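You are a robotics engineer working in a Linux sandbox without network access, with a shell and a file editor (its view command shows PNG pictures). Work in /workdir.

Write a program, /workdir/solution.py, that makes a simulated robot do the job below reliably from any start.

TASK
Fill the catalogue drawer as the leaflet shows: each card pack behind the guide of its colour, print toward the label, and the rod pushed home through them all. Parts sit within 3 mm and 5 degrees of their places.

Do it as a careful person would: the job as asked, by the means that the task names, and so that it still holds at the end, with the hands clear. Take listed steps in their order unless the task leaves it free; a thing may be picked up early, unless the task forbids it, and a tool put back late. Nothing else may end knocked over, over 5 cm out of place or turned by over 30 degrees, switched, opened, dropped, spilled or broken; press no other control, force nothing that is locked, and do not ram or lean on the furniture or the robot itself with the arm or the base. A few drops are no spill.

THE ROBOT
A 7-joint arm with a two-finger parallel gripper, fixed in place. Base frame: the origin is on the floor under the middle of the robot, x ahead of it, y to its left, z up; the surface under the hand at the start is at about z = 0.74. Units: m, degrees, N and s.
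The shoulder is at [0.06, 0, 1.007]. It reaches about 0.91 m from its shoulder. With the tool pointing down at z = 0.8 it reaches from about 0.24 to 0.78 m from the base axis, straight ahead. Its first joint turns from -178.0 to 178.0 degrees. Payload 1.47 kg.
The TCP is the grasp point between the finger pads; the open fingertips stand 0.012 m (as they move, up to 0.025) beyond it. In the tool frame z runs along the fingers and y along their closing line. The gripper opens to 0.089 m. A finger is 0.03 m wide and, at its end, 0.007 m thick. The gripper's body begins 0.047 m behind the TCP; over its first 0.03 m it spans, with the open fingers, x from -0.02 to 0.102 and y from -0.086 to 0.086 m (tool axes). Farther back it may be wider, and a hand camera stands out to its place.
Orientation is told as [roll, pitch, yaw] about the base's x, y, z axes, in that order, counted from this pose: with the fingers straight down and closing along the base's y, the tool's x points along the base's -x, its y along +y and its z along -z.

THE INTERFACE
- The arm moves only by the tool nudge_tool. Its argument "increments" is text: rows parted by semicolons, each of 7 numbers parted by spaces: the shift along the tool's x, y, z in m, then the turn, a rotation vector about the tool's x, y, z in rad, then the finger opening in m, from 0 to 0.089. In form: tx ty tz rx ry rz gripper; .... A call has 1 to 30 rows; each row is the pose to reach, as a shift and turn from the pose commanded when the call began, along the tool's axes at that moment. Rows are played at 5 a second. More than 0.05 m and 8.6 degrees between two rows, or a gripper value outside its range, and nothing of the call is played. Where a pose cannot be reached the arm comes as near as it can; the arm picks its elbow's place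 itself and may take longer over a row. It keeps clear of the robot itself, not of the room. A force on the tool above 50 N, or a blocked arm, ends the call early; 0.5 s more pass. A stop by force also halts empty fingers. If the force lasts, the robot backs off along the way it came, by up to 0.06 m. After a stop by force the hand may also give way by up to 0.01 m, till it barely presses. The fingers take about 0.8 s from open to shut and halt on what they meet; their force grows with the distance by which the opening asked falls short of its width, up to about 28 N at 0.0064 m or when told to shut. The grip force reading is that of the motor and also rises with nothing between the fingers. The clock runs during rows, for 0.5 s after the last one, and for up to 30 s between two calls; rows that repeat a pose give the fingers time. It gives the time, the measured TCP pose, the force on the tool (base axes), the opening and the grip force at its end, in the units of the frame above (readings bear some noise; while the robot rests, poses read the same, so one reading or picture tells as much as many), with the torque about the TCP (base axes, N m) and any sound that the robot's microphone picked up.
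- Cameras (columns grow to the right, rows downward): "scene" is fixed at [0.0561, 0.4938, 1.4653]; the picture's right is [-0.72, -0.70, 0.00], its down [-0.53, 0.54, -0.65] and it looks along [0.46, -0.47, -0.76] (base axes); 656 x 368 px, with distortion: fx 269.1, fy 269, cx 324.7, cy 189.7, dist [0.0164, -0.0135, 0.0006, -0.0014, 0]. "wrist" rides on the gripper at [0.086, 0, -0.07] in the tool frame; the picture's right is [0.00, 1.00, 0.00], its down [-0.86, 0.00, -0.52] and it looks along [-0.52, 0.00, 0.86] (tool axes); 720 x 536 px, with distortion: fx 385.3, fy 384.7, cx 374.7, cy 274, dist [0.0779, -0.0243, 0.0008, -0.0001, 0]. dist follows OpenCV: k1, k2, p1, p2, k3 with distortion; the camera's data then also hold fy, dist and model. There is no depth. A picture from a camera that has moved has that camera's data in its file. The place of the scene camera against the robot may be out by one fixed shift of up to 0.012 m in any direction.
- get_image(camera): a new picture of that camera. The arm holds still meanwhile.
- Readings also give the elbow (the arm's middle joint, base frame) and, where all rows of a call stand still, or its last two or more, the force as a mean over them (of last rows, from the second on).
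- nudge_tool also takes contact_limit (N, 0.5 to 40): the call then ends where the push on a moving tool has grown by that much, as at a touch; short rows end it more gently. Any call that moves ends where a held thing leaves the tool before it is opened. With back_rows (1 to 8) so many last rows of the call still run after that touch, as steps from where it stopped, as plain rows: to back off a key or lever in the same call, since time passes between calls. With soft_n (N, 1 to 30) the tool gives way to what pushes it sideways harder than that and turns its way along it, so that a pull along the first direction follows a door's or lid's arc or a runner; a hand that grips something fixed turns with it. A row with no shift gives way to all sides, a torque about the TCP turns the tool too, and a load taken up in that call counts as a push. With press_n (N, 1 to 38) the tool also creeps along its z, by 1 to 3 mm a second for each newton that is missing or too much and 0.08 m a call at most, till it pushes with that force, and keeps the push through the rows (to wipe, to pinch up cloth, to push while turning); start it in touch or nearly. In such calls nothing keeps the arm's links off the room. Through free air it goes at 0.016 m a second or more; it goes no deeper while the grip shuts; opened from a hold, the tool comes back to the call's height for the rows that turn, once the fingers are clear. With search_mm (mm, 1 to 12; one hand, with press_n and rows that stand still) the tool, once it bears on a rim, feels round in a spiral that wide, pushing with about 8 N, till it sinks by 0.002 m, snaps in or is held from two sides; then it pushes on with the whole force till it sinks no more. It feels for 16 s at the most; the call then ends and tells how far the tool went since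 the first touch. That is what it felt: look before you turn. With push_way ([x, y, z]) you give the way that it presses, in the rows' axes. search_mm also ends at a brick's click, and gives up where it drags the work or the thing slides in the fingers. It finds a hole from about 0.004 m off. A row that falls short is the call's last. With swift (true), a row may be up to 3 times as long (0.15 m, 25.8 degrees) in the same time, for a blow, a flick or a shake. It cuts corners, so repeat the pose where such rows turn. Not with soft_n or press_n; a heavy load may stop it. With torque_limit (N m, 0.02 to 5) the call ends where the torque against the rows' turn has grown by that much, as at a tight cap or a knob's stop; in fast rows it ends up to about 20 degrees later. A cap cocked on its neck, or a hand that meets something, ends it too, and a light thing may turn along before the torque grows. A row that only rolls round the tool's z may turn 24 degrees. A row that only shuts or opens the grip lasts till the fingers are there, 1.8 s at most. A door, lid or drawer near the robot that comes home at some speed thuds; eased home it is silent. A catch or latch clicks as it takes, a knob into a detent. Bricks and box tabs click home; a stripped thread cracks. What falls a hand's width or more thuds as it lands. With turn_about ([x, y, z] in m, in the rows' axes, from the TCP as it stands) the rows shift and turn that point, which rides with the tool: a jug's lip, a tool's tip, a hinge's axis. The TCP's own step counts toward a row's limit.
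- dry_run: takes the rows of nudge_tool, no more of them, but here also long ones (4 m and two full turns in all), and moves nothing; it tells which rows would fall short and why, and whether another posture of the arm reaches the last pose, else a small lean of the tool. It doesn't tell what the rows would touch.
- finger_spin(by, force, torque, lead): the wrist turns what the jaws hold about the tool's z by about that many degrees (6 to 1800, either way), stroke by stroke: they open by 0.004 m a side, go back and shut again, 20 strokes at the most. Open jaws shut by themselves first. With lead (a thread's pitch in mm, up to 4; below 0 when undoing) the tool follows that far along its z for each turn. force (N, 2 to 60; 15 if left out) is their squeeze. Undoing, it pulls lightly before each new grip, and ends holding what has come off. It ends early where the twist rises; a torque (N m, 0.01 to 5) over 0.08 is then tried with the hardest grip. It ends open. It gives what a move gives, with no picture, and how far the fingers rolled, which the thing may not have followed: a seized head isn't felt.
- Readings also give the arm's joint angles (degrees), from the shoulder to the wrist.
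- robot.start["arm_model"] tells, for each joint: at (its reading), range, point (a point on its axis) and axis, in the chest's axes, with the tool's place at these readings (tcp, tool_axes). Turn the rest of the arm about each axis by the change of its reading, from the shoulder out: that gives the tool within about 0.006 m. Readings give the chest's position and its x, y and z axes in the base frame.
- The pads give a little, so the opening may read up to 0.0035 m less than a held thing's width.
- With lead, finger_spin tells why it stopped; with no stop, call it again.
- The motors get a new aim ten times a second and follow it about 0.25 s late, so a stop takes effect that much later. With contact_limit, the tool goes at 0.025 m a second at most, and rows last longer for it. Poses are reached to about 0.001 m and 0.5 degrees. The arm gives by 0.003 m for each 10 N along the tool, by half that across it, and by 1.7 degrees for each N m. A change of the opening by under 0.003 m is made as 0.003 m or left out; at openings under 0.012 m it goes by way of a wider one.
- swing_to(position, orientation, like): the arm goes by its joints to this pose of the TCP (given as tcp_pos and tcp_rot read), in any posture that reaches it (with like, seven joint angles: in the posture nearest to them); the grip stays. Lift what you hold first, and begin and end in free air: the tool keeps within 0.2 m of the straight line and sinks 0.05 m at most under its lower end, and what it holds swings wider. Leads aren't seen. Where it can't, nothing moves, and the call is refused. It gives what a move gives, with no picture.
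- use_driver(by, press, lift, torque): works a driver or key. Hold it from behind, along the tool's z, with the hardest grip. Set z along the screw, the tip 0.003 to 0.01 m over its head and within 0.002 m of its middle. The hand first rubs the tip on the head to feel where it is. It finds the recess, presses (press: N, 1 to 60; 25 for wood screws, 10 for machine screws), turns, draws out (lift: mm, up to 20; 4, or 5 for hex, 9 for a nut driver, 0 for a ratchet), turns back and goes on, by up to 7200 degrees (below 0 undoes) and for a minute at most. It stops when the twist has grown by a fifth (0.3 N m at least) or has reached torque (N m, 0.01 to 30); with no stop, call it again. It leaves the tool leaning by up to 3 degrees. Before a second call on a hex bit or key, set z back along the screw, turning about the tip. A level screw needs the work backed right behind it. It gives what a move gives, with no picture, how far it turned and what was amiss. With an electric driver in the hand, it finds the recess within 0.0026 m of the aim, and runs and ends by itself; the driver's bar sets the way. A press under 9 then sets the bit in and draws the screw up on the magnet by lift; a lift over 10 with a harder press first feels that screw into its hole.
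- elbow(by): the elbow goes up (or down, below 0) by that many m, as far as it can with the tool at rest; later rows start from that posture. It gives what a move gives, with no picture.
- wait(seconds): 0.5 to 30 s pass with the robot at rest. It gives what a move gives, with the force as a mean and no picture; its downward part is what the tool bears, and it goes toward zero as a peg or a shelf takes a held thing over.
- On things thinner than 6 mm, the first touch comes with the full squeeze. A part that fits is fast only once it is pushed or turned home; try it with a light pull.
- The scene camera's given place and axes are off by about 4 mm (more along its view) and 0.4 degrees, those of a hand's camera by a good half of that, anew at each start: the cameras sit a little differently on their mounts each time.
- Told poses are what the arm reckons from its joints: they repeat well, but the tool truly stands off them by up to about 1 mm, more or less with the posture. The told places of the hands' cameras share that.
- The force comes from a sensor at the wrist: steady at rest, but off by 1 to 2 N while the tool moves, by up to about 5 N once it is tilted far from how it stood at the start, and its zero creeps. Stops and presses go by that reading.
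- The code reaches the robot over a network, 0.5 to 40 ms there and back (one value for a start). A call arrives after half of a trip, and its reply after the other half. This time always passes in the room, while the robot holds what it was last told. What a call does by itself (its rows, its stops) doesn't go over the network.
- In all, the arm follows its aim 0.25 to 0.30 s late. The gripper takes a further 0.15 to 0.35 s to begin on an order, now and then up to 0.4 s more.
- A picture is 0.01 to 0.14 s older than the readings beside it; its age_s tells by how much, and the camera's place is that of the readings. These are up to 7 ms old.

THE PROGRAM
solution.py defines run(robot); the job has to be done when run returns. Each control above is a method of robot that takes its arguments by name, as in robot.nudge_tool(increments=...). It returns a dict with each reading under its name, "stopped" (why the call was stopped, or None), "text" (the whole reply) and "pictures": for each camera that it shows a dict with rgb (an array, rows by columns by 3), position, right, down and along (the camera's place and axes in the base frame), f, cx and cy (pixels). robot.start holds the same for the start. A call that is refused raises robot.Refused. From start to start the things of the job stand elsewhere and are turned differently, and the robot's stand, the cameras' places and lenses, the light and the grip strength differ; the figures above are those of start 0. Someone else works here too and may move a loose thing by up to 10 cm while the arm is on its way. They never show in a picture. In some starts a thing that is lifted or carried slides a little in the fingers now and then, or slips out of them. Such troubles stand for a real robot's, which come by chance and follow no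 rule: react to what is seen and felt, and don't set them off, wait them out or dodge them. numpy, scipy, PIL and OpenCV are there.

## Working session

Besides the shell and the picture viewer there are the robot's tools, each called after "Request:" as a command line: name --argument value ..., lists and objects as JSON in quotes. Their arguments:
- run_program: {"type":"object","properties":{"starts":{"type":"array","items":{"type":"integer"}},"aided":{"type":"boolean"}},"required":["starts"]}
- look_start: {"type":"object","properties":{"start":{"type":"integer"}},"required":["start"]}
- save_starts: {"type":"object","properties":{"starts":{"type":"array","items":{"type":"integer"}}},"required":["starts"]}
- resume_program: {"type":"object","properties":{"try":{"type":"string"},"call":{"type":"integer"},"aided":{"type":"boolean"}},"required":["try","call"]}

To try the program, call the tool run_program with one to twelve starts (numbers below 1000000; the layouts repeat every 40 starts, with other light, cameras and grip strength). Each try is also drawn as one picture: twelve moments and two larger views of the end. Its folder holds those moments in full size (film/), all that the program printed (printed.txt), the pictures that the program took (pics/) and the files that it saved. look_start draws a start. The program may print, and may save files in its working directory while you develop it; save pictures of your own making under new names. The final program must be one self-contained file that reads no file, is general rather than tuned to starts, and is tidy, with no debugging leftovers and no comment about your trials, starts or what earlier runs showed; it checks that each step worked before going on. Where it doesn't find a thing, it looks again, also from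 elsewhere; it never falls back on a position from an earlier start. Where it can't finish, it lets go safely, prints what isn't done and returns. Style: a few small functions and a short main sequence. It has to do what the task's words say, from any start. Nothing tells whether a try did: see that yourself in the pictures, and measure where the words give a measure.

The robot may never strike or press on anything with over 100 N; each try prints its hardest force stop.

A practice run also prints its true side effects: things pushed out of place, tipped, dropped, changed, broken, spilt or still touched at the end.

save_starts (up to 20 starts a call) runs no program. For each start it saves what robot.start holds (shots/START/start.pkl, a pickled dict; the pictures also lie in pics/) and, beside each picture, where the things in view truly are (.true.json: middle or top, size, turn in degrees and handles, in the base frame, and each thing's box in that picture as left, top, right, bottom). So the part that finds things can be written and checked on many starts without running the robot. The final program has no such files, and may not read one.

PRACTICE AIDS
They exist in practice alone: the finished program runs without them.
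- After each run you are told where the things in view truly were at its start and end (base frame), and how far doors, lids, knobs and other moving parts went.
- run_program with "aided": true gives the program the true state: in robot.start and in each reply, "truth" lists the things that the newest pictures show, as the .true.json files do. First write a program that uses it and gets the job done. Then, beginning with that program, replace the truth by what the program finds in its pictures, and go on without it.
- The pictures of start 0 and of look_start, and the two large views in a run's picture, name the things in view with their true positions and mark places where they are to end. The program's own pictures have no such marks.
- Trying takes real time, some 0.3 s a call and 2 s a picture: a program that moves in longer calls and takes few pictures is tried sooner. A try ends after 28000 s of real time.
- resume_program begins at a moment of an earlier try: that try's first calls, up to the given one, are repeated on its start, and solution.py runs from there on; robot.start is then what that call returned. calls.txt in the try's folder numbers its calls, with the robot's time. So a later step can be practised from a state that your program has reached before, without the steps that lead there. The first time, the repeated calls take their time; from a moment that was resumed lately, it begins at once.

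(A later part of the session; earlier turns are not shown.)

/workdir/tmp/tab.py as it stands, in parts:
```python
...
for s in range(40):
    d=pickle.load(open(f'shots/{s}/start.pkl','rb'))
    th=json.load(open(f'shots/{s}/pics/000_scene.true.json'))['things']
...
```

```bash
cd /workdir; cat > tmp/mont.py <<'E'
import pickle,cv2,numpy as np,json,sys
def mont(ss,cam,name,n=3):
    ims=[]
    for s in ss:
        d=pickle.load(open(f'shots/{s}/start.pkl','rb'))
        im=d['pictures'][cam]['rgb'][:,:,::-1].copy()
        im=cv2.resize(im,(656,368) if cam=='scene' else (540,402))
        cv2.putText(im,str(s),(5,25),0,1,(0,0,255),2)
        ims.append(im)
    while len(ims)%n: ims.append(ims[0]*0)
    cv2.imwrite(name,np.vstack([np.hstack(ims[i:i+n]) for i in range(0,len(ims),n)]))
mont([18,29,37,13,16,26,11,15,35],'scene','tmp/a.png')
mont([18,29,37,13,16,26,11,15,35],'wrist','tmp/b.png')
for s in range(40):
    d=pickle.load(open(f'shots/{s}/start.pkl','rb'))
    p=d['pictures']
    print(s,d['tcp_rot'],d['joint angles'],p['scene']['rgb'].shape,p['scene']['f'],p['wrist']['rgb'].shape,p['wrist']['f'],p['wrist']['dist'][:2],p['wrist']['model'], d['chest position'])
E
python3 tmp/mont.py | cut -c1-200 | awk 'NR%3==1 || NR==38'
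```

```text
0 [0.0, 0.0, 0.1] [-37.9, -1.7, -0.9, 112.3, 0.0, 69.4, 141.1] (368, 656, 3) 269.1 (536, 720, 3) 385.3 [ 0.0779 -0.0243] radial [-0.0001, -0.0002, 1.0069]
3 [0.0, 0.0, 0.0] [68.1, -34.2, -31.9, 128.5, -17.4, 81.9, -136.5] (368, 656, 3) 233.2 (536, 720, 3) 385.3 [ 0.0779 -0.0243] radial [-0.0001, 0.0, 1.0071]
6 [0.1, 0.0, 0.0] [-40.5, -11.9, 10.3, 114.9, 2.2, 76.9, 149.1] (368, 656, 3) 255.7 (536, 720, 3) 385.3 [ 0.0779 -0.0243] radial [-0.0001, 0.0002, 1.0069]
9 [0.0, 0.0, 0.1] [85.1, -39.1, -69.4, 117.1, -36.7, 81.1, -152.4] (368, 656, 3) 253.8 (536, 720, 3) 385.3 [ 0.0779 -0.0243] radial [-0.0, 0.0, 1.007]
12 [0.0, 0.0, 0.0] [90.6, -30.4, -59.5, 124.2, -27.0, 74.2, -137.2] (368, 656, 3) 232.8 (536, 720, 3) 385.3 [ 0.0779 -0.0243] radial [0.0002, -0.0, 1.0069]
15 [0.0, 0.0, 0.0] [-47.9, -30.6, -0.7, 126.1, -0.4, 84.5, 131.5] (368, 656, 3) 243.7 (536, 720, 3) 385.3 [ 0.0779 -0.0243] radial [0.0, -0.0001, 1.0069]
18 [0.1, 0.0, 0.1] [85.9, -37.3, -54.8, 112.6, -29.6, 90.8, -143.1] (368, 656, 3) 313.0 (536, 720, 3) 385.3 [ 0.0779 -0.0243] radial [-0.0001, 0.0002, 1.007]
21 [0.0, -0.1, 0.1] [75.5, -44.7, -57.9, 111.6, -36.7, 94.8, -156.8] (368, 656, 3) 286.1 (536, 720, 3) 385.3 [ 0.0779 -0.0243] radial [0.0, -0.0001, 1.0069]
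24 [0.0, -0.1, 0.1] [85.0, -42.8, -60.7, 121.9, -36.6, 83.8, -143.2] (368, 656, 3) 304.4 (536, 720, 3) 385.3 [ 0.0779 -0.0243] radial [0.0001, -0.0001, 1.0069]
27 [-0.1, 0.0, -0.1] [60.0, -40.4, -26.5, 135.9, -17.0, 81.8, -138.2] (368, 656, 3) 309.8 (536, 720, 3) 385.3 [ 0.0779 -0.0243] radial [-0.0002, 0.0001, 1.007]
30 [0.0, 0.0, 0.1] [-40.3, -15.2, 25.1, 126.1, 6.9, 67.8, 161.4] (368, 656, 3) 250.8 (536, 720, 3) 385.3 [ 0.0779 -0.0243] radial [-0.0, 0.0, 1.007]
33 [0.0, -0.1, -0.1] [-34.9, -19.7, 12.5, 113.6, 4.2, 85.6, 156.6] (368, 656, 3) 282.3 (536, 720, 3) 385.3 [ 0.0779 -0.0243] radial [0.0001, 0.0001, 1.007]
36 [-0.1, 0.1, 0.1] [34.5, 2.0, 4.5, 108.9, -0.2, 69.2, -141.0] (368, 656, 3) 242.0 (536, 720, 3) 385.3 [ 0.0779 -0.0243] radial [0.0001, 0.0, 1.0071]
37 [0.0, -0.1, 0.0] [68.8, -33.3, -30.8, 119.7, -16.4, 89.7, -137.7] (368, 656, 3) 247.5 (536, 720, 3) 385.3 [ 0.0779 -0.0243] radial [-0.0002, 0.0001, 1.0069]
39 [0.1, 0.0, -0.1] [38.8, -0.6, 0.5, 109.5, 0.1, 71.1, -140.6] (368, 656, 3) 281.1 (536, 720, 3) 385.3 [ 0.0779 -0.0243] radial [0.0002, -0.0002, 1.007]
```

View /workdir/tmp/a.png

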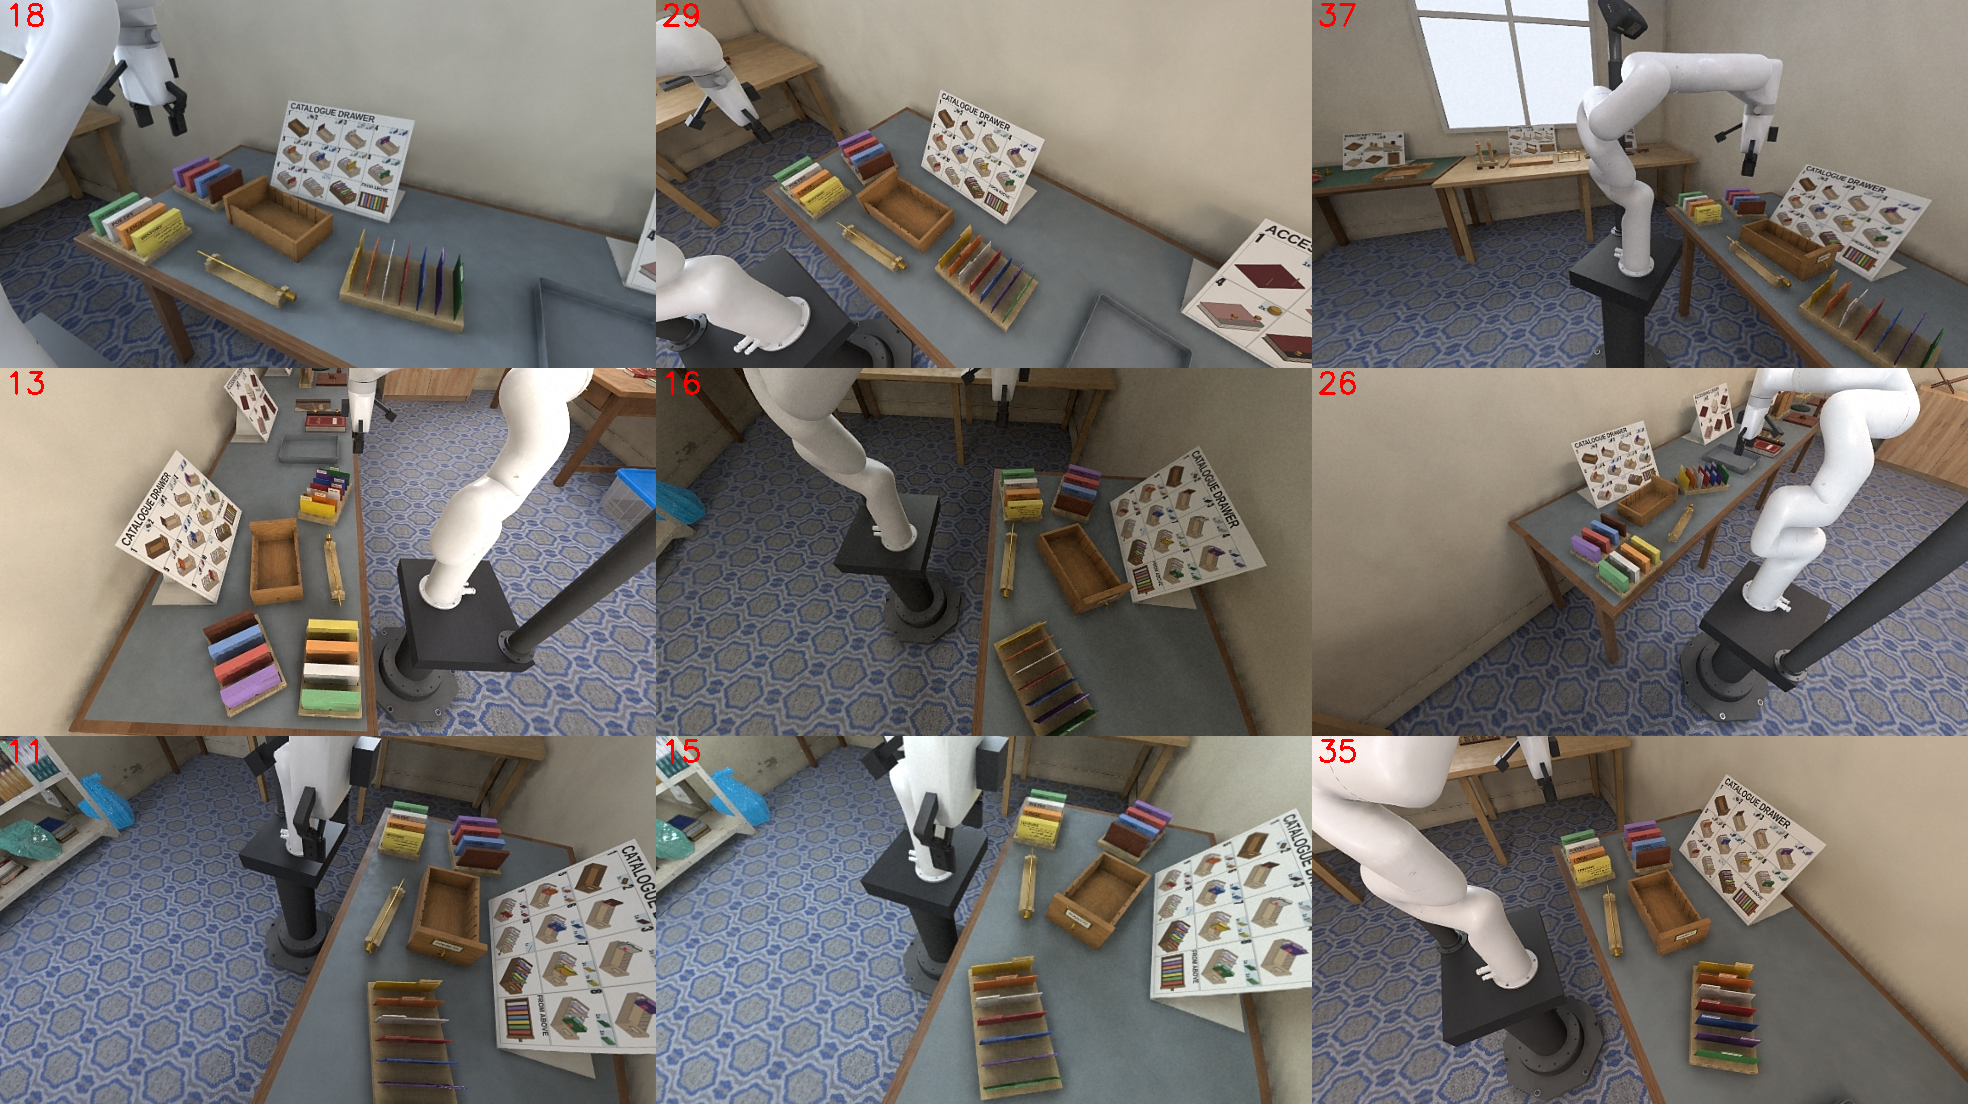

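```bash
cd /workdir; cat > tmp/lib0.py <<'E'
import numpy as np, cv2, pickle
from scipy.spatial.transform import Rotation as Rot
R0=np.diag([-1.,1,-1])
def rpy(r,p,y): return Rot.from_euler('xyz',[r,p,y],degrees=True).as_matrix()@R0
class Arm:
    def __init__(s,robot):
        s.r=robot; s.last=robot.start; s.sync(); s.grip=0.089
    def sync(s):
        s.p=np.array(s.last['tcp_pos'],float); s.R=rpy(*s.last['tcp_rot'])
    def rows(s,p,R,g,step=0.04,ang=8):
        d=s.R.T@(np.array(p)-s.p); w=Rot.from_matrix(s.R.T@R).as_rotvec()
        n=int(max(1,np.ceil(np.linalg.norm(d)/step),np.ceil(np.degrees(np.linalg.norm(w))/ang)))
        return [np.r_[d*i/n,w*i/n,g] for i in range(1,n+1)]
    def go(s,p,R=None,g=None,step=0.04,**kw):
        R=s.R if R is None else R
        g=s.grip if g is None else g
        rows=s.rows(p,R,g,step)
        if len(rows)>30:
            r=rows[len(rows)//2]
            s.go(s.p+s.R@r[:3],s.R@Rot.from_rotvec(r[3:6]).as_matrix(),g,step,**kw)
            return s.go(p,R,g,step,**kw)
        s.last=s.r.nudge_tool(increments='; '.join(' '.join('%.5f'%v for v in r) for r in rows),**kw)
        s.grip=g
        s.p=np.array(p,float); s.R=R
        e=np.linalg.norm(s.p-s.last['tcp_pos'])
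        print('go',np.round(p,4),'->',s.last['tcp_pos'],s.last['tcp_rot'],'F',s.last['force'],'w',s.last['width'],'t',s.last['time_s'],s.last['stopped'],s.last['joint angles'],list(s.last.get('pictures',{})))
        if s.last['stopped'] or e>0.004: print(s.last['text']); s.sync()
        return s.last
    def look(s,target,dist,yaw,tilt):
        # camera axis tilted 'tilt' degrees from straight down, heading yaw
        R=rpy(0,-(tilt-31.1),yaw)
        along=R@np.array([-0.517,0,0.856])
        cam=np.array(target)-dist*along
        s.go(cam-R@np.array([0.086,0,-0.07]),R)
        return s.r.get_image(camera='wrist')
E
cat tmp/lib0.py > solution.py; cat >> solution.py <<'E'
def run(robot):
    a=Arm(robot)
    print(robot.start.get('truth'))
    a.go([0.42,-0.05,1.08])
    r=a.look([0.70,-0.07,0.87],0.32,0,60); print(r['text'], r.keys())
    a.look([0.70,-0.14,0.9],0.22,0,60)
    a.look([0.70,0.0,0.9],0.22,0,60)
    a.look([0.66,-0.14,0.83],0.24,0,50)
    a.look([0.66,0.0,0.83],0.24,0,50)
    a.look([0.497,-0.048,0.78],0.30,11,10)
    a.look([0.497,-0.048,0.78],0.25,11,30)
    a.look([0.33,-0.048,0.76],0.27,0,10)
    a.look([0.33,0.28,0.8],0.27,0,10)
    a.look([0.53,0.28,0.8],0.27,0,10)
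    a.look([0.44,-0.4,0.8],0.27,0,10)
    a.look([0.52,-0.19,0.78],0.26,90,45)
    a.look([0.337,0.196,0.78],0.26,90,45)
    a.look([0.543,0.212,0.78],0.26,90,45)
E
```

```text
(no output)
```

Request:
run_program --starts '[0]' --aided true

```text
start 0: the program ran to its end; ended at 33 s after 29 calls; force stops 0; side effects: none; picture: runs/004_start0/film.png
truly, at the start (base frame, m): catalogue drawer middle [0.497, -0.048, 0.787], turned -79.0 degrees; guide card middle [0.443, -0.403, 0.793], turned -83.0 degrees; card pack middle [0.532, 0.324, 0.783], turned -85.0 degrees; guide card middle [0.456, -0.51, 0.793], turned -83.0 degrees; card pack middle [0.33, 0.364, 0.783], turned -88.0 degrees; guide card middle [0.43, -0.295, 0.793], turned -83.0 degrees; card pack middle [0.337, 0.196, 0.783], turned -88.0 degrees; guide card middle [0.447, -0.438, 0.793], turned -83.0 degrees; card pack middle [0.537, 0.268, 0.783], turned -85.0 degrees; guide card middle [0.434, -0.331, 0.793], turned -83.0 degrees; card pack middle [0.334, 0.252, 0.783], turned -88.0 degrees; guide card middle [0.451, -0.474, 0.793], turned -83.0 degrees; card pack middle [0.527, 0.379, 0.783], turned -85.0 degrees; guide card middle [0.439, -0.367, 0.793], turned -83.0 degrees; card pack middle [0.332, 0.308, 0.783], turned -88.0 degrees; follower block middle [0.543, 0.212, 0.785], turned -85.0 degrees
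truly, at the end (base frame, m): catalogue drawer middle [0.497, -0.048, 0.787], turned -79.0 degrees; guide card middle [0.443, -0.403, 0.793], turned -83.0 degrees; card pack middle [0.532, 0.324, 0.783], turned -85.0 degrees; guide card middle [0.456, -0.51, 0.793], turned -83.0 degrees; card pack middle [0.33, 0.364, 0.783], turned -88.0 degrees; guide card middle [0.43, -0.295, 0.793], turned -83.0 degrees; card pack middle [0.337, 0.196, 0.783], turned -88.0 degrees; guide card middle [0.447, -0.438, 0.793], turned -83.0 degrees; card pack middle [0.537, 0.268, 0.783], turned -85.0 degrees; guide card middle [0.434, -0.331, 0.793], turned -83.0 degrees; card pack middle [0.334, 0.252, 0.783], turned -88.0 degrees; guide card middle [0.451, -0.474, 0.793], turned -83.0 degrees; card pack middle [0.527, 0.379, 0.783], turned -85.0 degrees; guide card middle [0.439, -0.367, 0.793], turned -83.0 degrees; card pack middle [0.332, 0.308, 0.783], turned -88.0 degrees; follower block middle [0.543, 0.212, 0.785], turned -85.0 degrees
.9902] -> [0.6183, -0.0002, 0.9907] [0.0, -28.9, -0.3] F [0.1, -0.1, 0.2] w 0.0888 t 7.6 None [87.2, 31.8, -95.3, 121.9, 53.1, 40.8, 144.2] []
go [ 0.5801 -0.14    0.9458] -> [0.5804, -0.1399, 0.946] [0.0, -18.8, 0.1] F [0.1, 0.3, -0.2] w 0.0888 t 8.9 None [62.4, 26.5, -86.0, 120.1, 46.3, 47.8, 131.9] []
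go [0.5801 0.     0.9458] -> [0.5797, -0.0004, 0.9468] [-0.3, -18.9, -0.1] F [0.1, -0.2, -0.2] w 0.0888 t 10.3 None [86.8, 33.7, -94.7, 124.5, 49.2, 47.7, 146.3] []
go [ 0.4997 -0.0475  0.9792] -> [0.4994, -0.0477, 0.9799] [0.2, 20.9, 10.7] F [0.1, 0.8, 0.4] w 0.0888 t 12.2 None [59.8, 35.1, -81.0, 98.4, 22.7, 94.6, 142.4] []
go [ 0.4573 -0.0557  0.9248] -> [0.4574, -0.0559, 0.9248] [0.1, 1.3, 11.0] F [0.2, 0.2, 0.3] w 0.0888 t 13.5 None [95.3, 30.4, -110.0, 132.2, 31.2, 64.2, 136.0] []
go [ 0.338  -0.048   0.9296] -> [0.3379, -0.0477, 0.9301] [-0.2, 20.7, -0.3] F [0.3, 0.4, 0.4] w 0.0888 t 14.6 None [100.9, 40.6, -117.9, 137.3, 24.8, 85.8, 143.8] []
go [0.338  0.28   0.9696] -> [0.3382, 0.279, 0.9701] [-0.1, 21.0, -0.2] F [0.2, 0.4, 0.4] w 0.0888 t 17.8 None [112.4, 60.2, -107.0, 111.3, 54.5, 114.1, 175.4] []
go [0.538  0.28   0.9696] -> [0.5335, 0.2797, 0.9695] [-0.1, 21.1, 0.2] F [0.1, 0.2, 0.5] w 0.0888 t 20.3 None [61.2, 80.3, -114.7, 62.9, 90.4, 137.3, 175.3] []
time_s: 20.3
tcp_pos: [0.5335, 0.2797, 0.9695]
tcp_rot: [-0.1, 21.1, 0.2]
force: [0.1, 0.2, 0.5]
ft_torque: [-0.02, -0.01, 0.01]
width: 0.0888
gripper_force: 0.1
joint angles: [61.2, 80.3, -114.7, 62.9, 90.4, 137.3, 175.3]
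elbow: [0.2391, 0.227, 1.0779]
out of reach, approached as far as the arm can: row 5 (row 5: joint 7 at its end (1 is at the shoulder); short by 0.004 m and 0.0 degrees)
joints allow a turn about the tool's z of: [0.0, -350.0]
chest position: [-0.0001, -0.0002, 1.0069]
chest axes: [[1.0, 0.0, 0.0], [0.0, 1.0, 0.0], [0.0, 0.0, 1.0]]
go [ 0.448  -0.4     0.9696] -> [0.4474, -0.399, 0.9689] [0.2, 21.1, 0.4] F [0.3, 0.5, 0.2] w 0.0888 t 24.5 None [0.1, 79.0, -107.9, 68.2, 63.7, 116.1, 100.2] []
go [ 0.52   -0.2737  0.9165] -> [0.519, -0.2742, 0.9156] [-0.1, -13.8, 89.7] F [0.8, -0.2, 0.3] w 0.0888 t 28.2 None [19.8, 69.9, -96.5, 91.9, 73.6, 108.6, 17.0] []
go [0.337  0.1123 0.9165] -> [0.3366, 0.1124, 0.9155] [-0.1, -13.8, 90.0] F [0.7, 0.1, 0.1] w 0.0888 t 31.0 None [103.0, 95.9, -124.5, 149.6, 72.5, 122.2, 44.4] []
go [0.543  0.1283 0.9165] -> [0.5439, 0.1276, 0.9159] [0.3, -13.9, 90.0] F [0.8, -0.1, 0.2] w 0.0888 t 32.8 None [73.7, 84.6, -110.1, 111.4, 88.7, 115.4, 53.6] []
```

```bash
cd /workdir; ls runs/004_start0 runs/004_start0/pics; head -c 3500 runs/004_start0/printed.txt | tail -c 1800; cat runs/004_start0/calls.txt | cut -c1-150 | head
```

```text
runs/004_start0:
calls.txt
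film
film.png
pics
printed.txt
solution.py

runs/004_start0/pics:
000_scene.json
000_scene.png
000_wrist.json
000_wrist.png
003_wrist.json
003_wrist.png
005_wrist.json
005_wrist.png
008_wrist.json
008_wrist.png
010_wrist.json
010_wrist.png
012_wrist.json
012_wrist.png
014_wrist.json
014_wrist.png
017_wrist.json
017_wrist.png
019_wrist.json
019_wrist.png
021_wrist.json
021_wrist.png
024_wrist.json
024_wrist.png
026_wrist.json
026_wrist.png
029_wrist.json
029_wrist.png
031_wrist.json
031_wrist.png
033_wrist.json
033_wrist.png
0.746, 0.84]}, {'name': 'card pack', 'centre': [0.527, 0.379, 0.783], 'size': [0.024, 0.125, 0.075], 'yaw': -85.0, 'tilt': 0, 'foot_top_z': [0.746, 0.821]}, {'name': 'guide card', 'centre': [0.439, -0.367, 0.793], 'size': [0.002, 0.134, 0.094], 'yaw': -83.0, 'tilt': 1, 'foot_top_z': [0.746, 0.84]}, {'name': 'card pack', 'centre': [0.332, 0.308, 0.783], 'size': [0.024, 0.125, 0.075], 'yaw': -88.0, 'tilt': 0, 'foot_top_z': [0.746, 0.821]}, {'name': 'follower block', 'centre': [0.543, 0.212, 0.785], 'size': [0.014, 0.125, 0.078], 'yaw': -85.0, 'tilt': 0, 'foot_top_z': [0.746, 0.824]}]
go [ 0.42 -0.05  1.08] -> [0.4196, -0.0493, 1.0803] [-0.2, 0.0, 0.1] F [0.1, 0.0, -0.1] w 0.0888 t 2.0 None [-26.3, -23.3, 14.8, 120.3, 5.7, 82.3, 166.5] []
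go [ 0.5319 -0.07    1.0101] -> [0.5319, -0.0699, 1.0111] [0.2, -28.7, -0.3] F [0.1, -0.3, -0.2] w 0.0888 t 3.3 None [-23.6, -18.3, 13.5, 138.4, 17.0, 32.1, 158.3] []
taken dict_keys(['stopped', 'text', 'taken', 'truth', 'pictures'])
go [ 0.6185 -0.14    0.9902] -> [0.6188, -0.1406, 0.9907] [0.1, -28.7, -0.1] F [0.0, -0.2, -0.1] w 0.0888 t 4.5 None [-26.4, 2.7, 10.9, 120.5, 14.2, 29.7, 153.8] []
go [0.6185 0.     0.9902] -> [0.6183, -0.0002, 0.9907] [0.0, -28.9, -0.3] F [0.1, -0.1, 0.2] w 0.0888 t 7.6 None [87.2, 31.8, -95.3, 121.9, 53.1, 40.8, 144.2] []
go [ 0.5801 -0.14    0.9458] -> [0.5804, -0.1399, 0.946] [0.0, -18.8, 0.1] F [0.1, 0.3, -0.2] w 0.0888 t 8.9 None [62.4, 26.5, -86.0, 120.1, 46.3, 47.8, 131.9] []
go [0.5801 0.     0.9458] -> [0.5797, -0.0004, 0.9468] [-0.3, -18.9, -0.1] F [0.1, -0.2, -0.2] w 0.0888 t 10.3 None [86.8, 33.7, -94.7, 124.5, 49.2, 47.7, 146.3] []
go [ 0.4997 -0.0475  0.9792] -> [0.4994, -0.0477, 0.9799] [0.2, 20.9, 10.7] F [0.1, 0.8, 0.4] w 0.0888 t 12.2 None [59.8, 35.1, -81.0, 98.4, 22.7, 94.6, 142.4] []
go1 2.0 s nudge_tool
2 3.3 s nudge_tool
3 3.3 s get_image
4 4.5 s nudge_tool
5 4.5 s get_image
6 7.6 s nudge_tool
7 7.6 s get_image
8 8.9 s nudge_tool
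9 8.9 s get_image
10 10.3 s nudge_tool
```

```bash
cd /workdir; cat > tmp/mp.py <<'E'
import sys,cv2,numpy as np,glob
# usage: mp.py out ncols scale files...
out=sys.argv[1]; n=int(sys.argv[2]); sc=float(sys.argv[3]); ims=[]
for f in sys.argv[4:]:
    im=cv2.imread(f); im=cv2.resize(im,None,fx=sc,fy=sc,interpolation=cv2.INTER_CUBIC if sc>1 else cv2.INTER_AREA)
    cv2.putText(im,f.split('/')[-1][:-4],(5,20),0,0.6,(0,0,255),2); ims.append(im)
h=max(i.shape[0] for i in ims); w=max(i.shape[1] for i in ims)
ims=[cv2.copyMakeBorder(i,0,h-i.shape[0],0,w-i.shape[1],0) for i in ims]
while len(ims)%n: ims.append(ims[0]*0)
cv2.imwrite(out,np.vstack([np.hstack(ims[i:i+n]) for i in range(0,len(ims),n)]))
E
P=runs/004_start0/pics; python3 - <<'E'
import cv2,numpy as np
P='/workdir/runs/004_start0/pics/'
ims=[cv2.imread(P+f'{i:03d}_wrist.png')[::-1,::-1] for i in (8,5,12,10)]
cv2.imwrite('/workdir/tmp/a.png',cv2.resize(np.vstack([np.hstack(ims[:2]),np.hstack(ims[2:])]),None,fx=1.3,fy=1.3,interpolation=cv2.INTER_CUBIC))
E
python3 tmp/mp.py tmp/b.png 3 0.9 $P/0{14,17,19,21,24,26,29,31,33}_wrist.png
```

```text
(no output)
```

View /workdir/tmp/a.png

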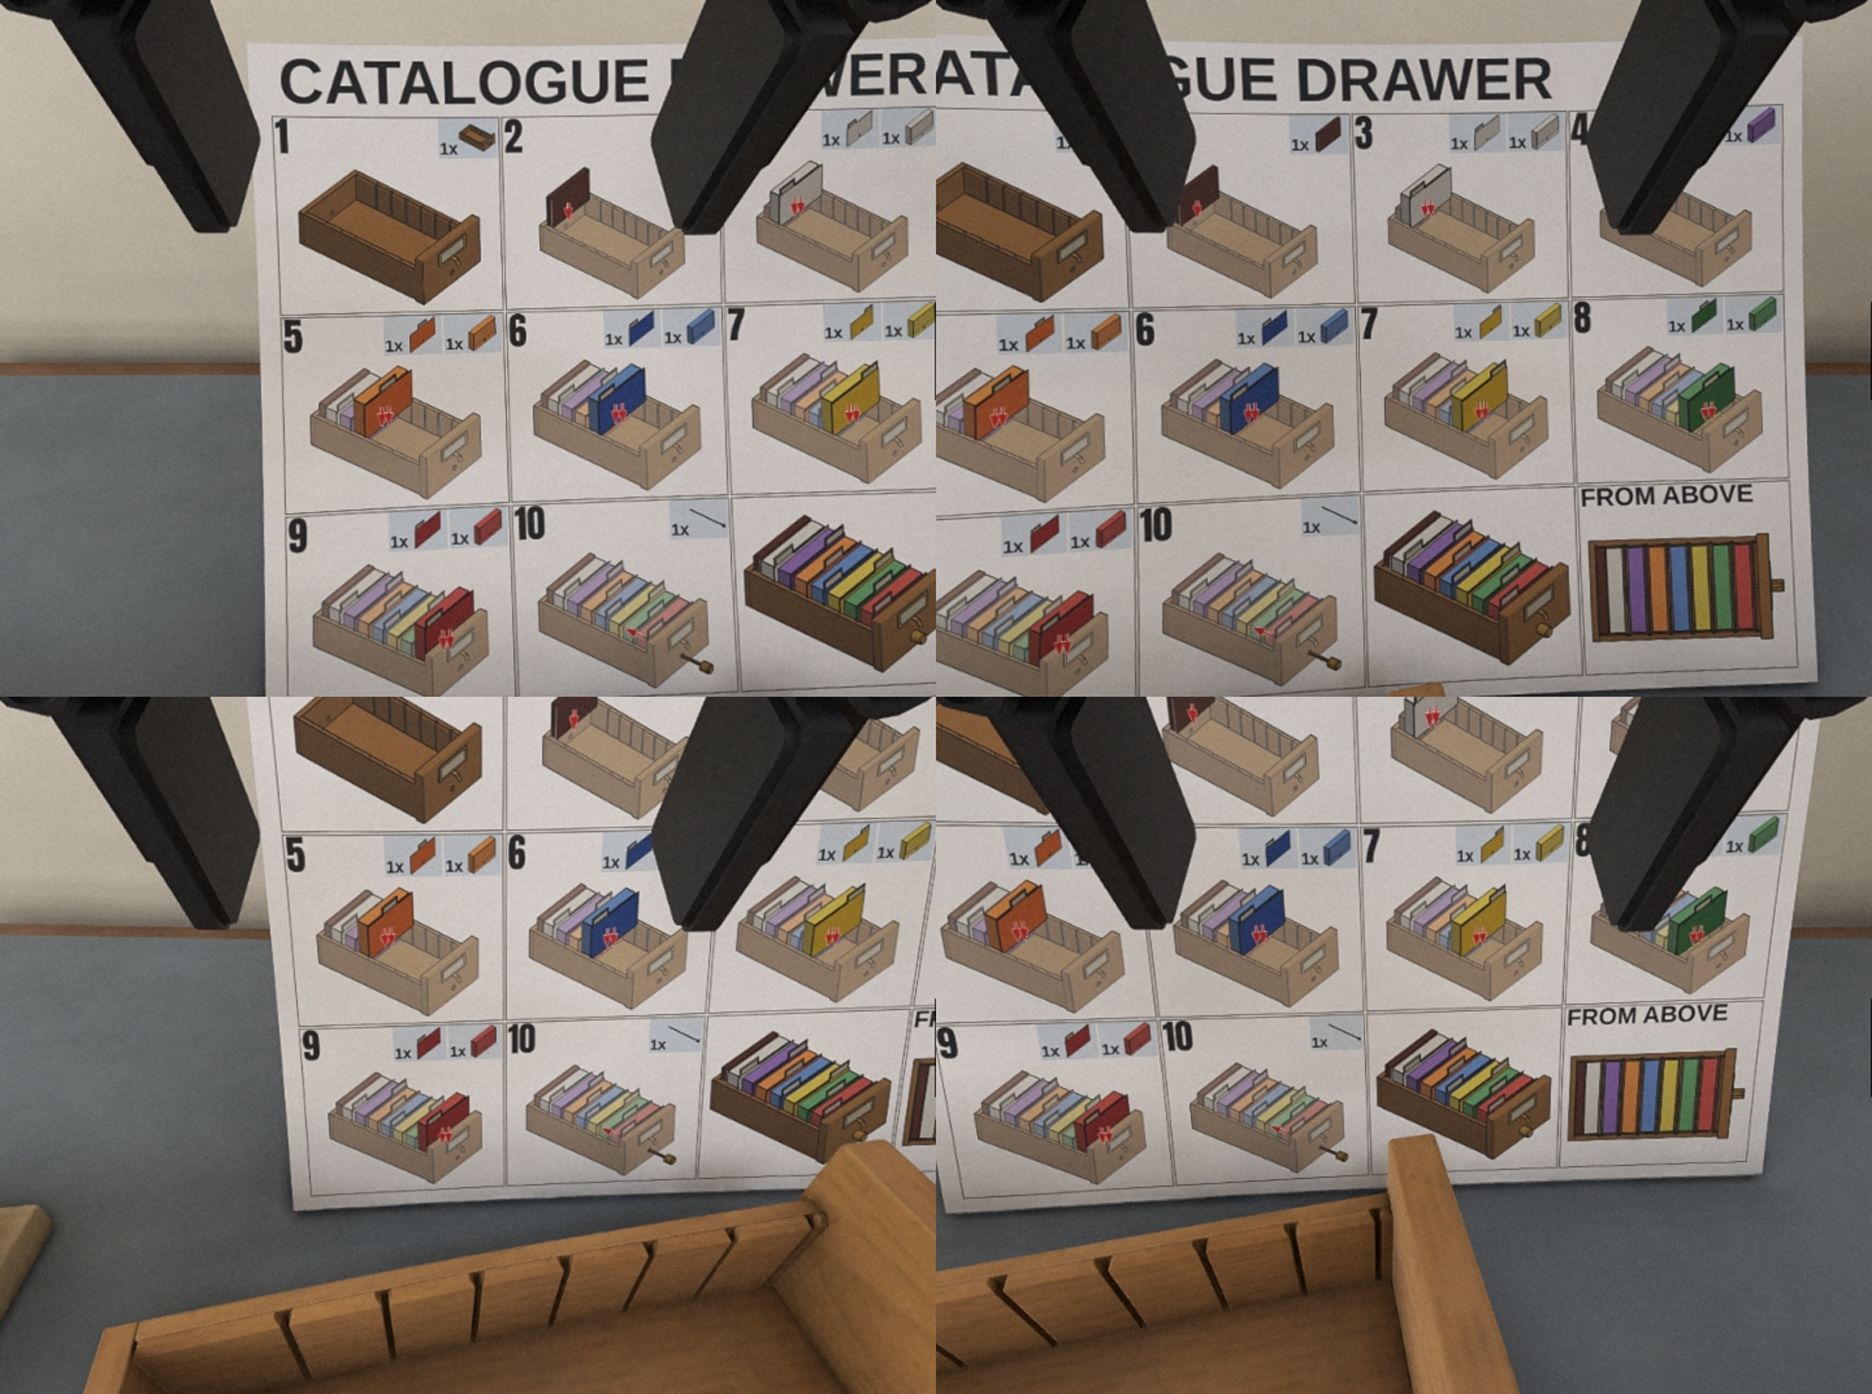

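View /workdir/tmp/b.png

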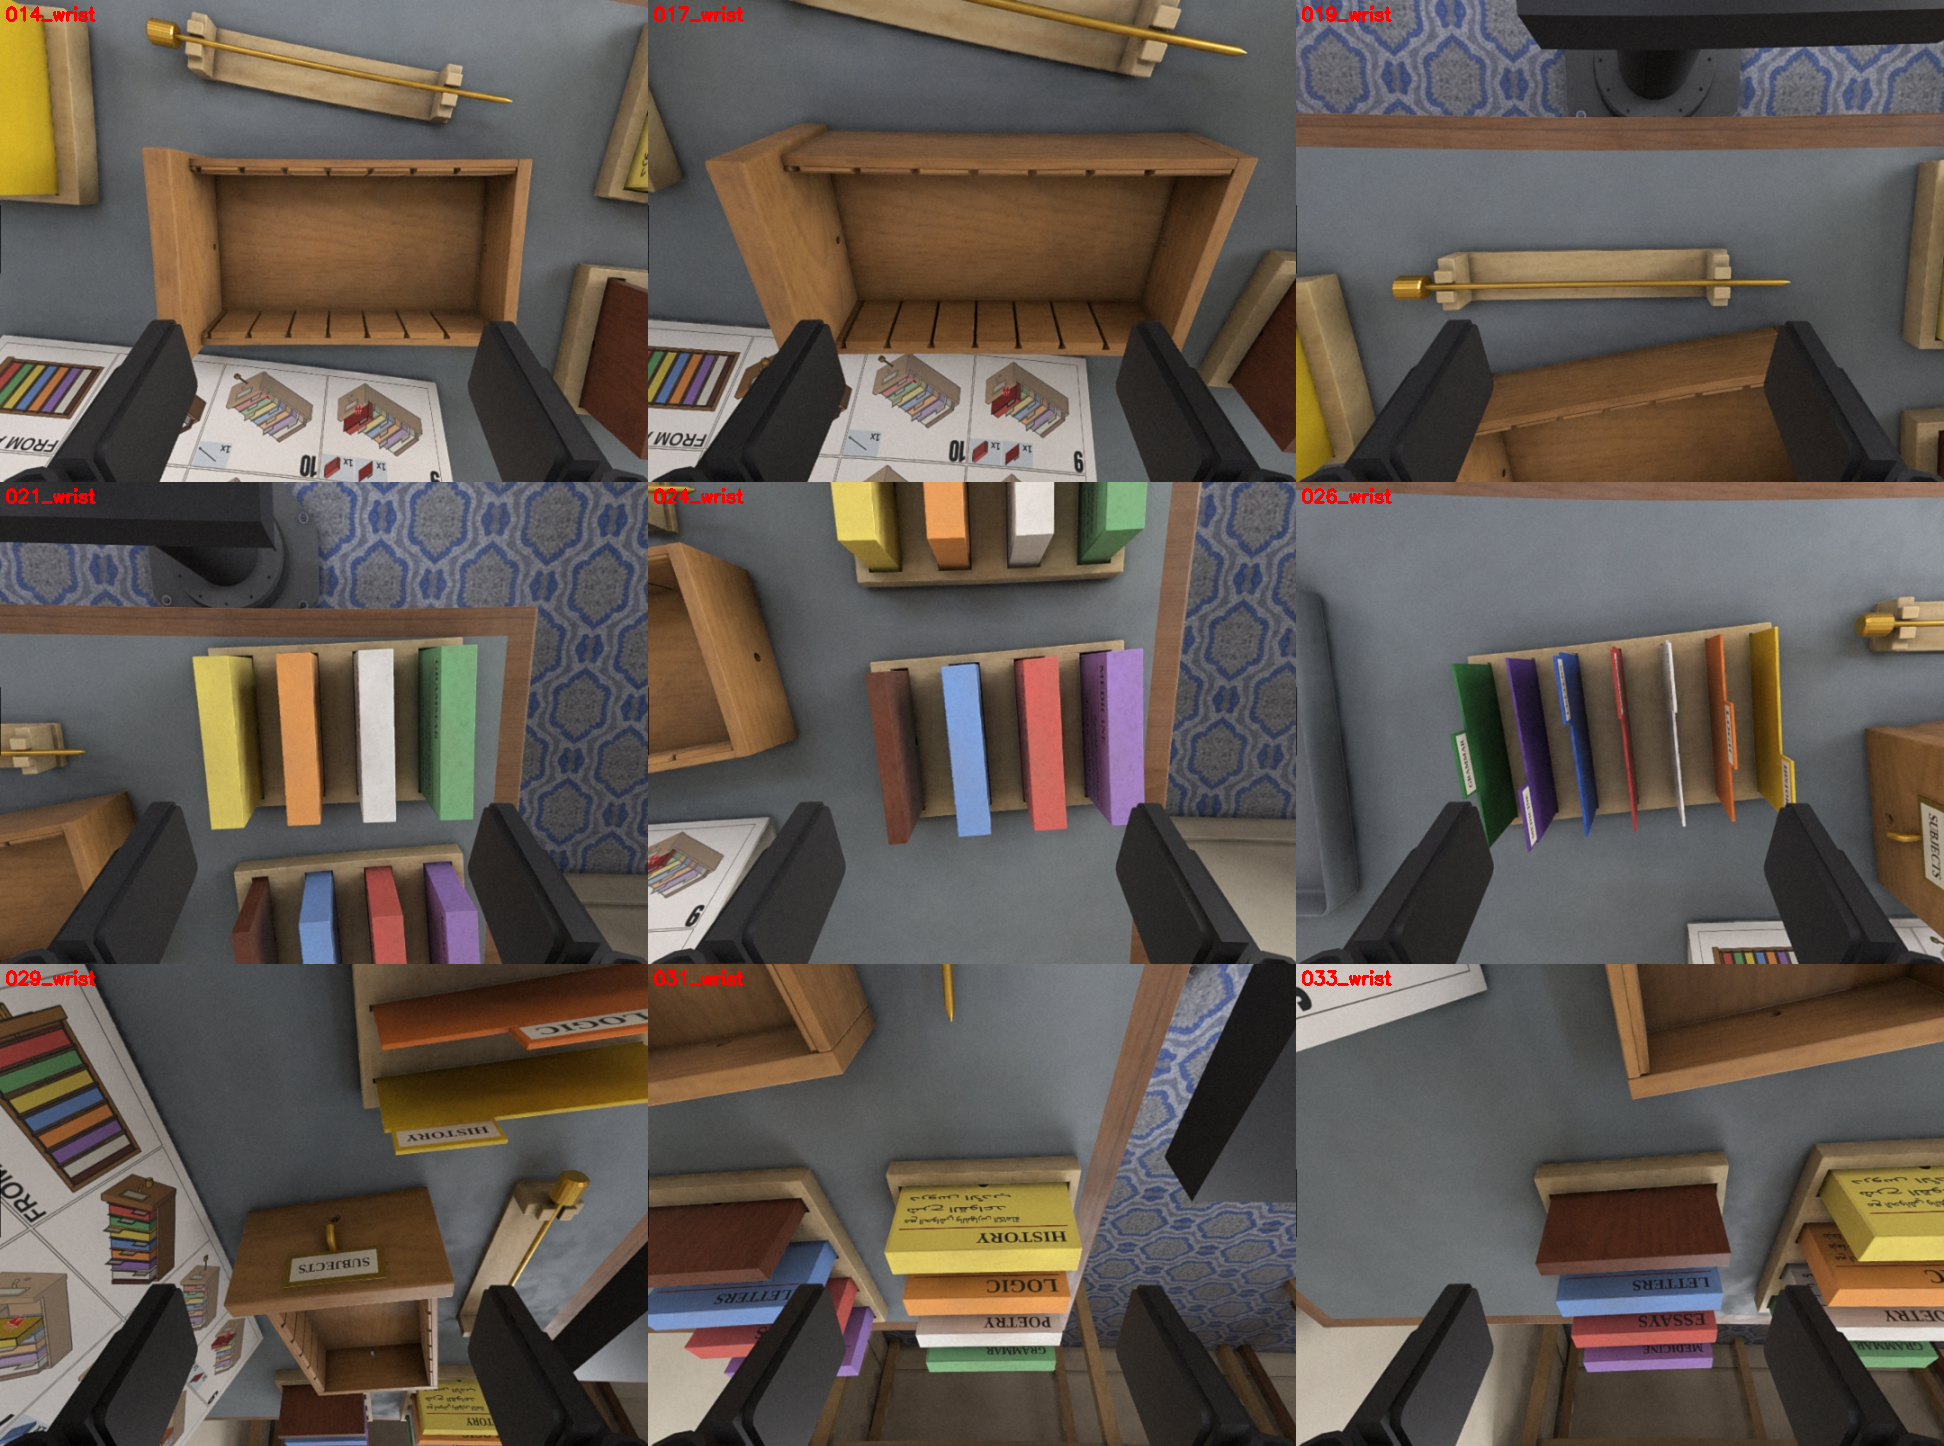

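View /workdir/runs/004_start0/film.png

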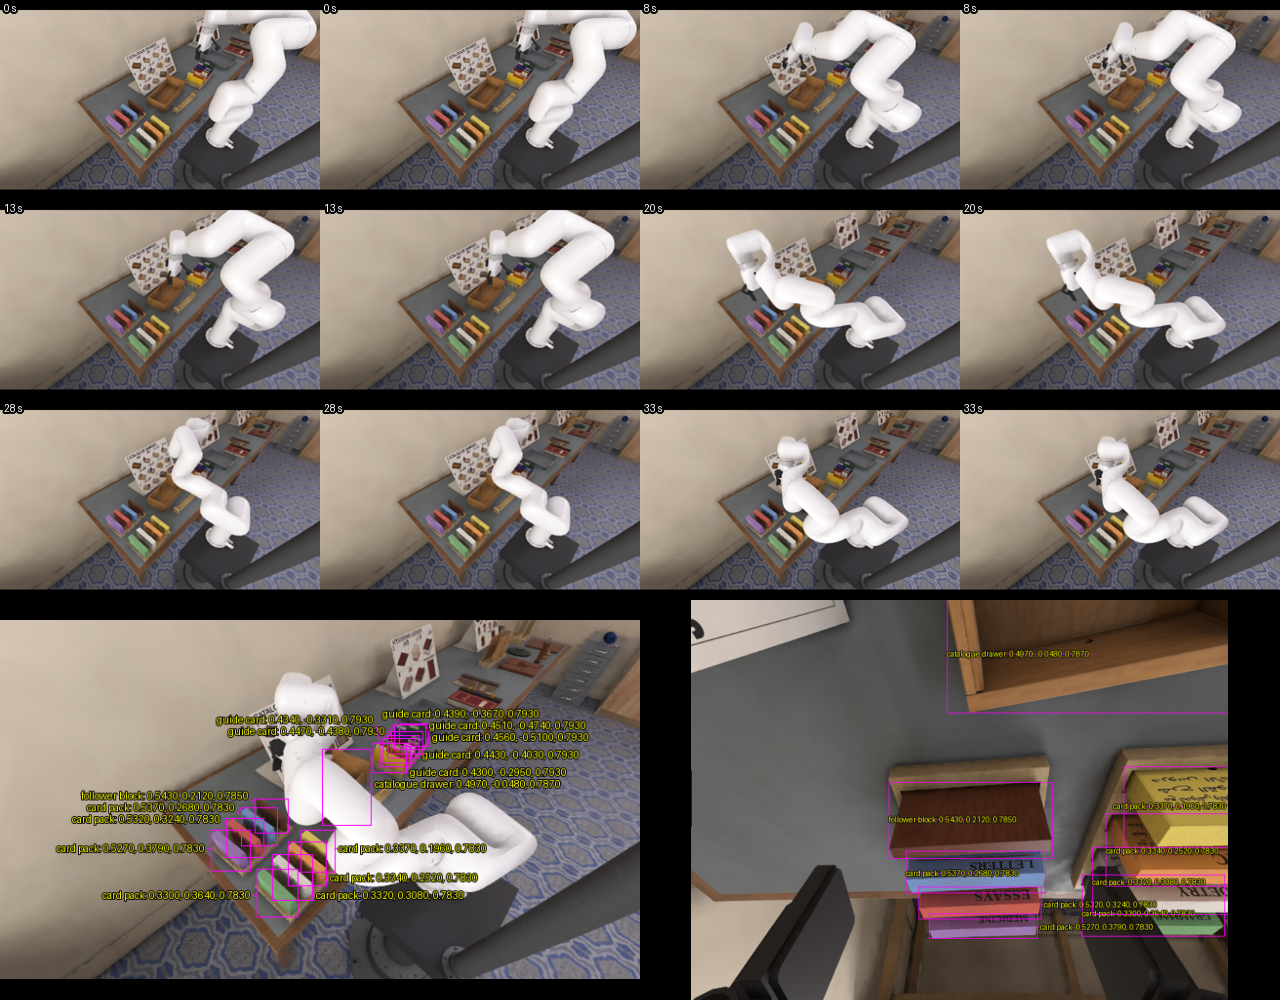

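```bash
cd /workdir; cat tmp/lib0.py > solution.py; cat >> solution.py <<'E'
def run(robot):
    a=Arm(robot)
    a.go([0.42,-0.2,1.05],rpy(0,0,90))
    a.go([0.42,-0.05,1.05],rpy(0,0,180))
    robot.get_image(camera='wrist')
    for p in ([0.55,-0.3,1.1],[0.55,0,1.1],[0.5,0.3,1.1],[0.35,0.3,1.05],[0.35,0,1.05]):
        a.go(p); robot.get_image(camera='wrist')
    D=np.array([0.497,-0.048,0.78])
    ax=np.array([np.cos(np.radians(-79)),np.sin(np.radians(-79)),0]); sd=np.array([-ax[1],ax[0],0])
    a.look(D,0.30,191,5)
    a.look(D,0.26,191,25)
    a.look(D+0.08*ax,0.19,191,15)
    a.look(D-0.08*ax,0.19,191,15)
    a.look(D+0.08*ax-0.03*sd,0.19,191,31)
    a.look(D-0.08*ax-0.03*sd,0.19,191,31)
    a.look(D,0.30,230,20)
    a.look(D,0.30,281,20)
    a.look(D+0.08*ax,0.22,281,40)
    a.look(D,0.30,230,20)
    a.look(D,0.30,150,20)
    a.look(D,0.30,101,20)
    a.look(D-0.08*ax,0.22,101,40)
    a.look(D+0.13*ax,0.24,101,45)
    a.look(D+0.13*ax,0.22,135,45)
    a.look([0.33,-0.15,0.76],0.20,135,30)
    a.look([0.33,-0.15,0.76],0.20,180,10)
    a.look([0.33,-0.05,0.76],0.28,180,10)
    a.look([0.33,-0.05,0.76],0.26,180,45)
    a.look([0.33,0.06,0.76],0.20,180,20)
    a.look([0.33,0.28,0.8],0.27,180,10)
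    a.look([0.33,0.28,0.8],0.22,180,40)
    a.look([0.53,0.28,0.8],0.27,180,10)
    a.look([0.53,0.28,0.8],0.22,140,35)
    a.look([0.44,-0.4,0.8],0.27,180,10)
    a.look([0.44,-0.4,0.8],0.24,180,40)
    a.look([0.44,-0.5,0.79],0.24,97,50)
    a.look([0.44,-0.4,0.79],0.26,140,40)
E
```

```text
(no output)
```

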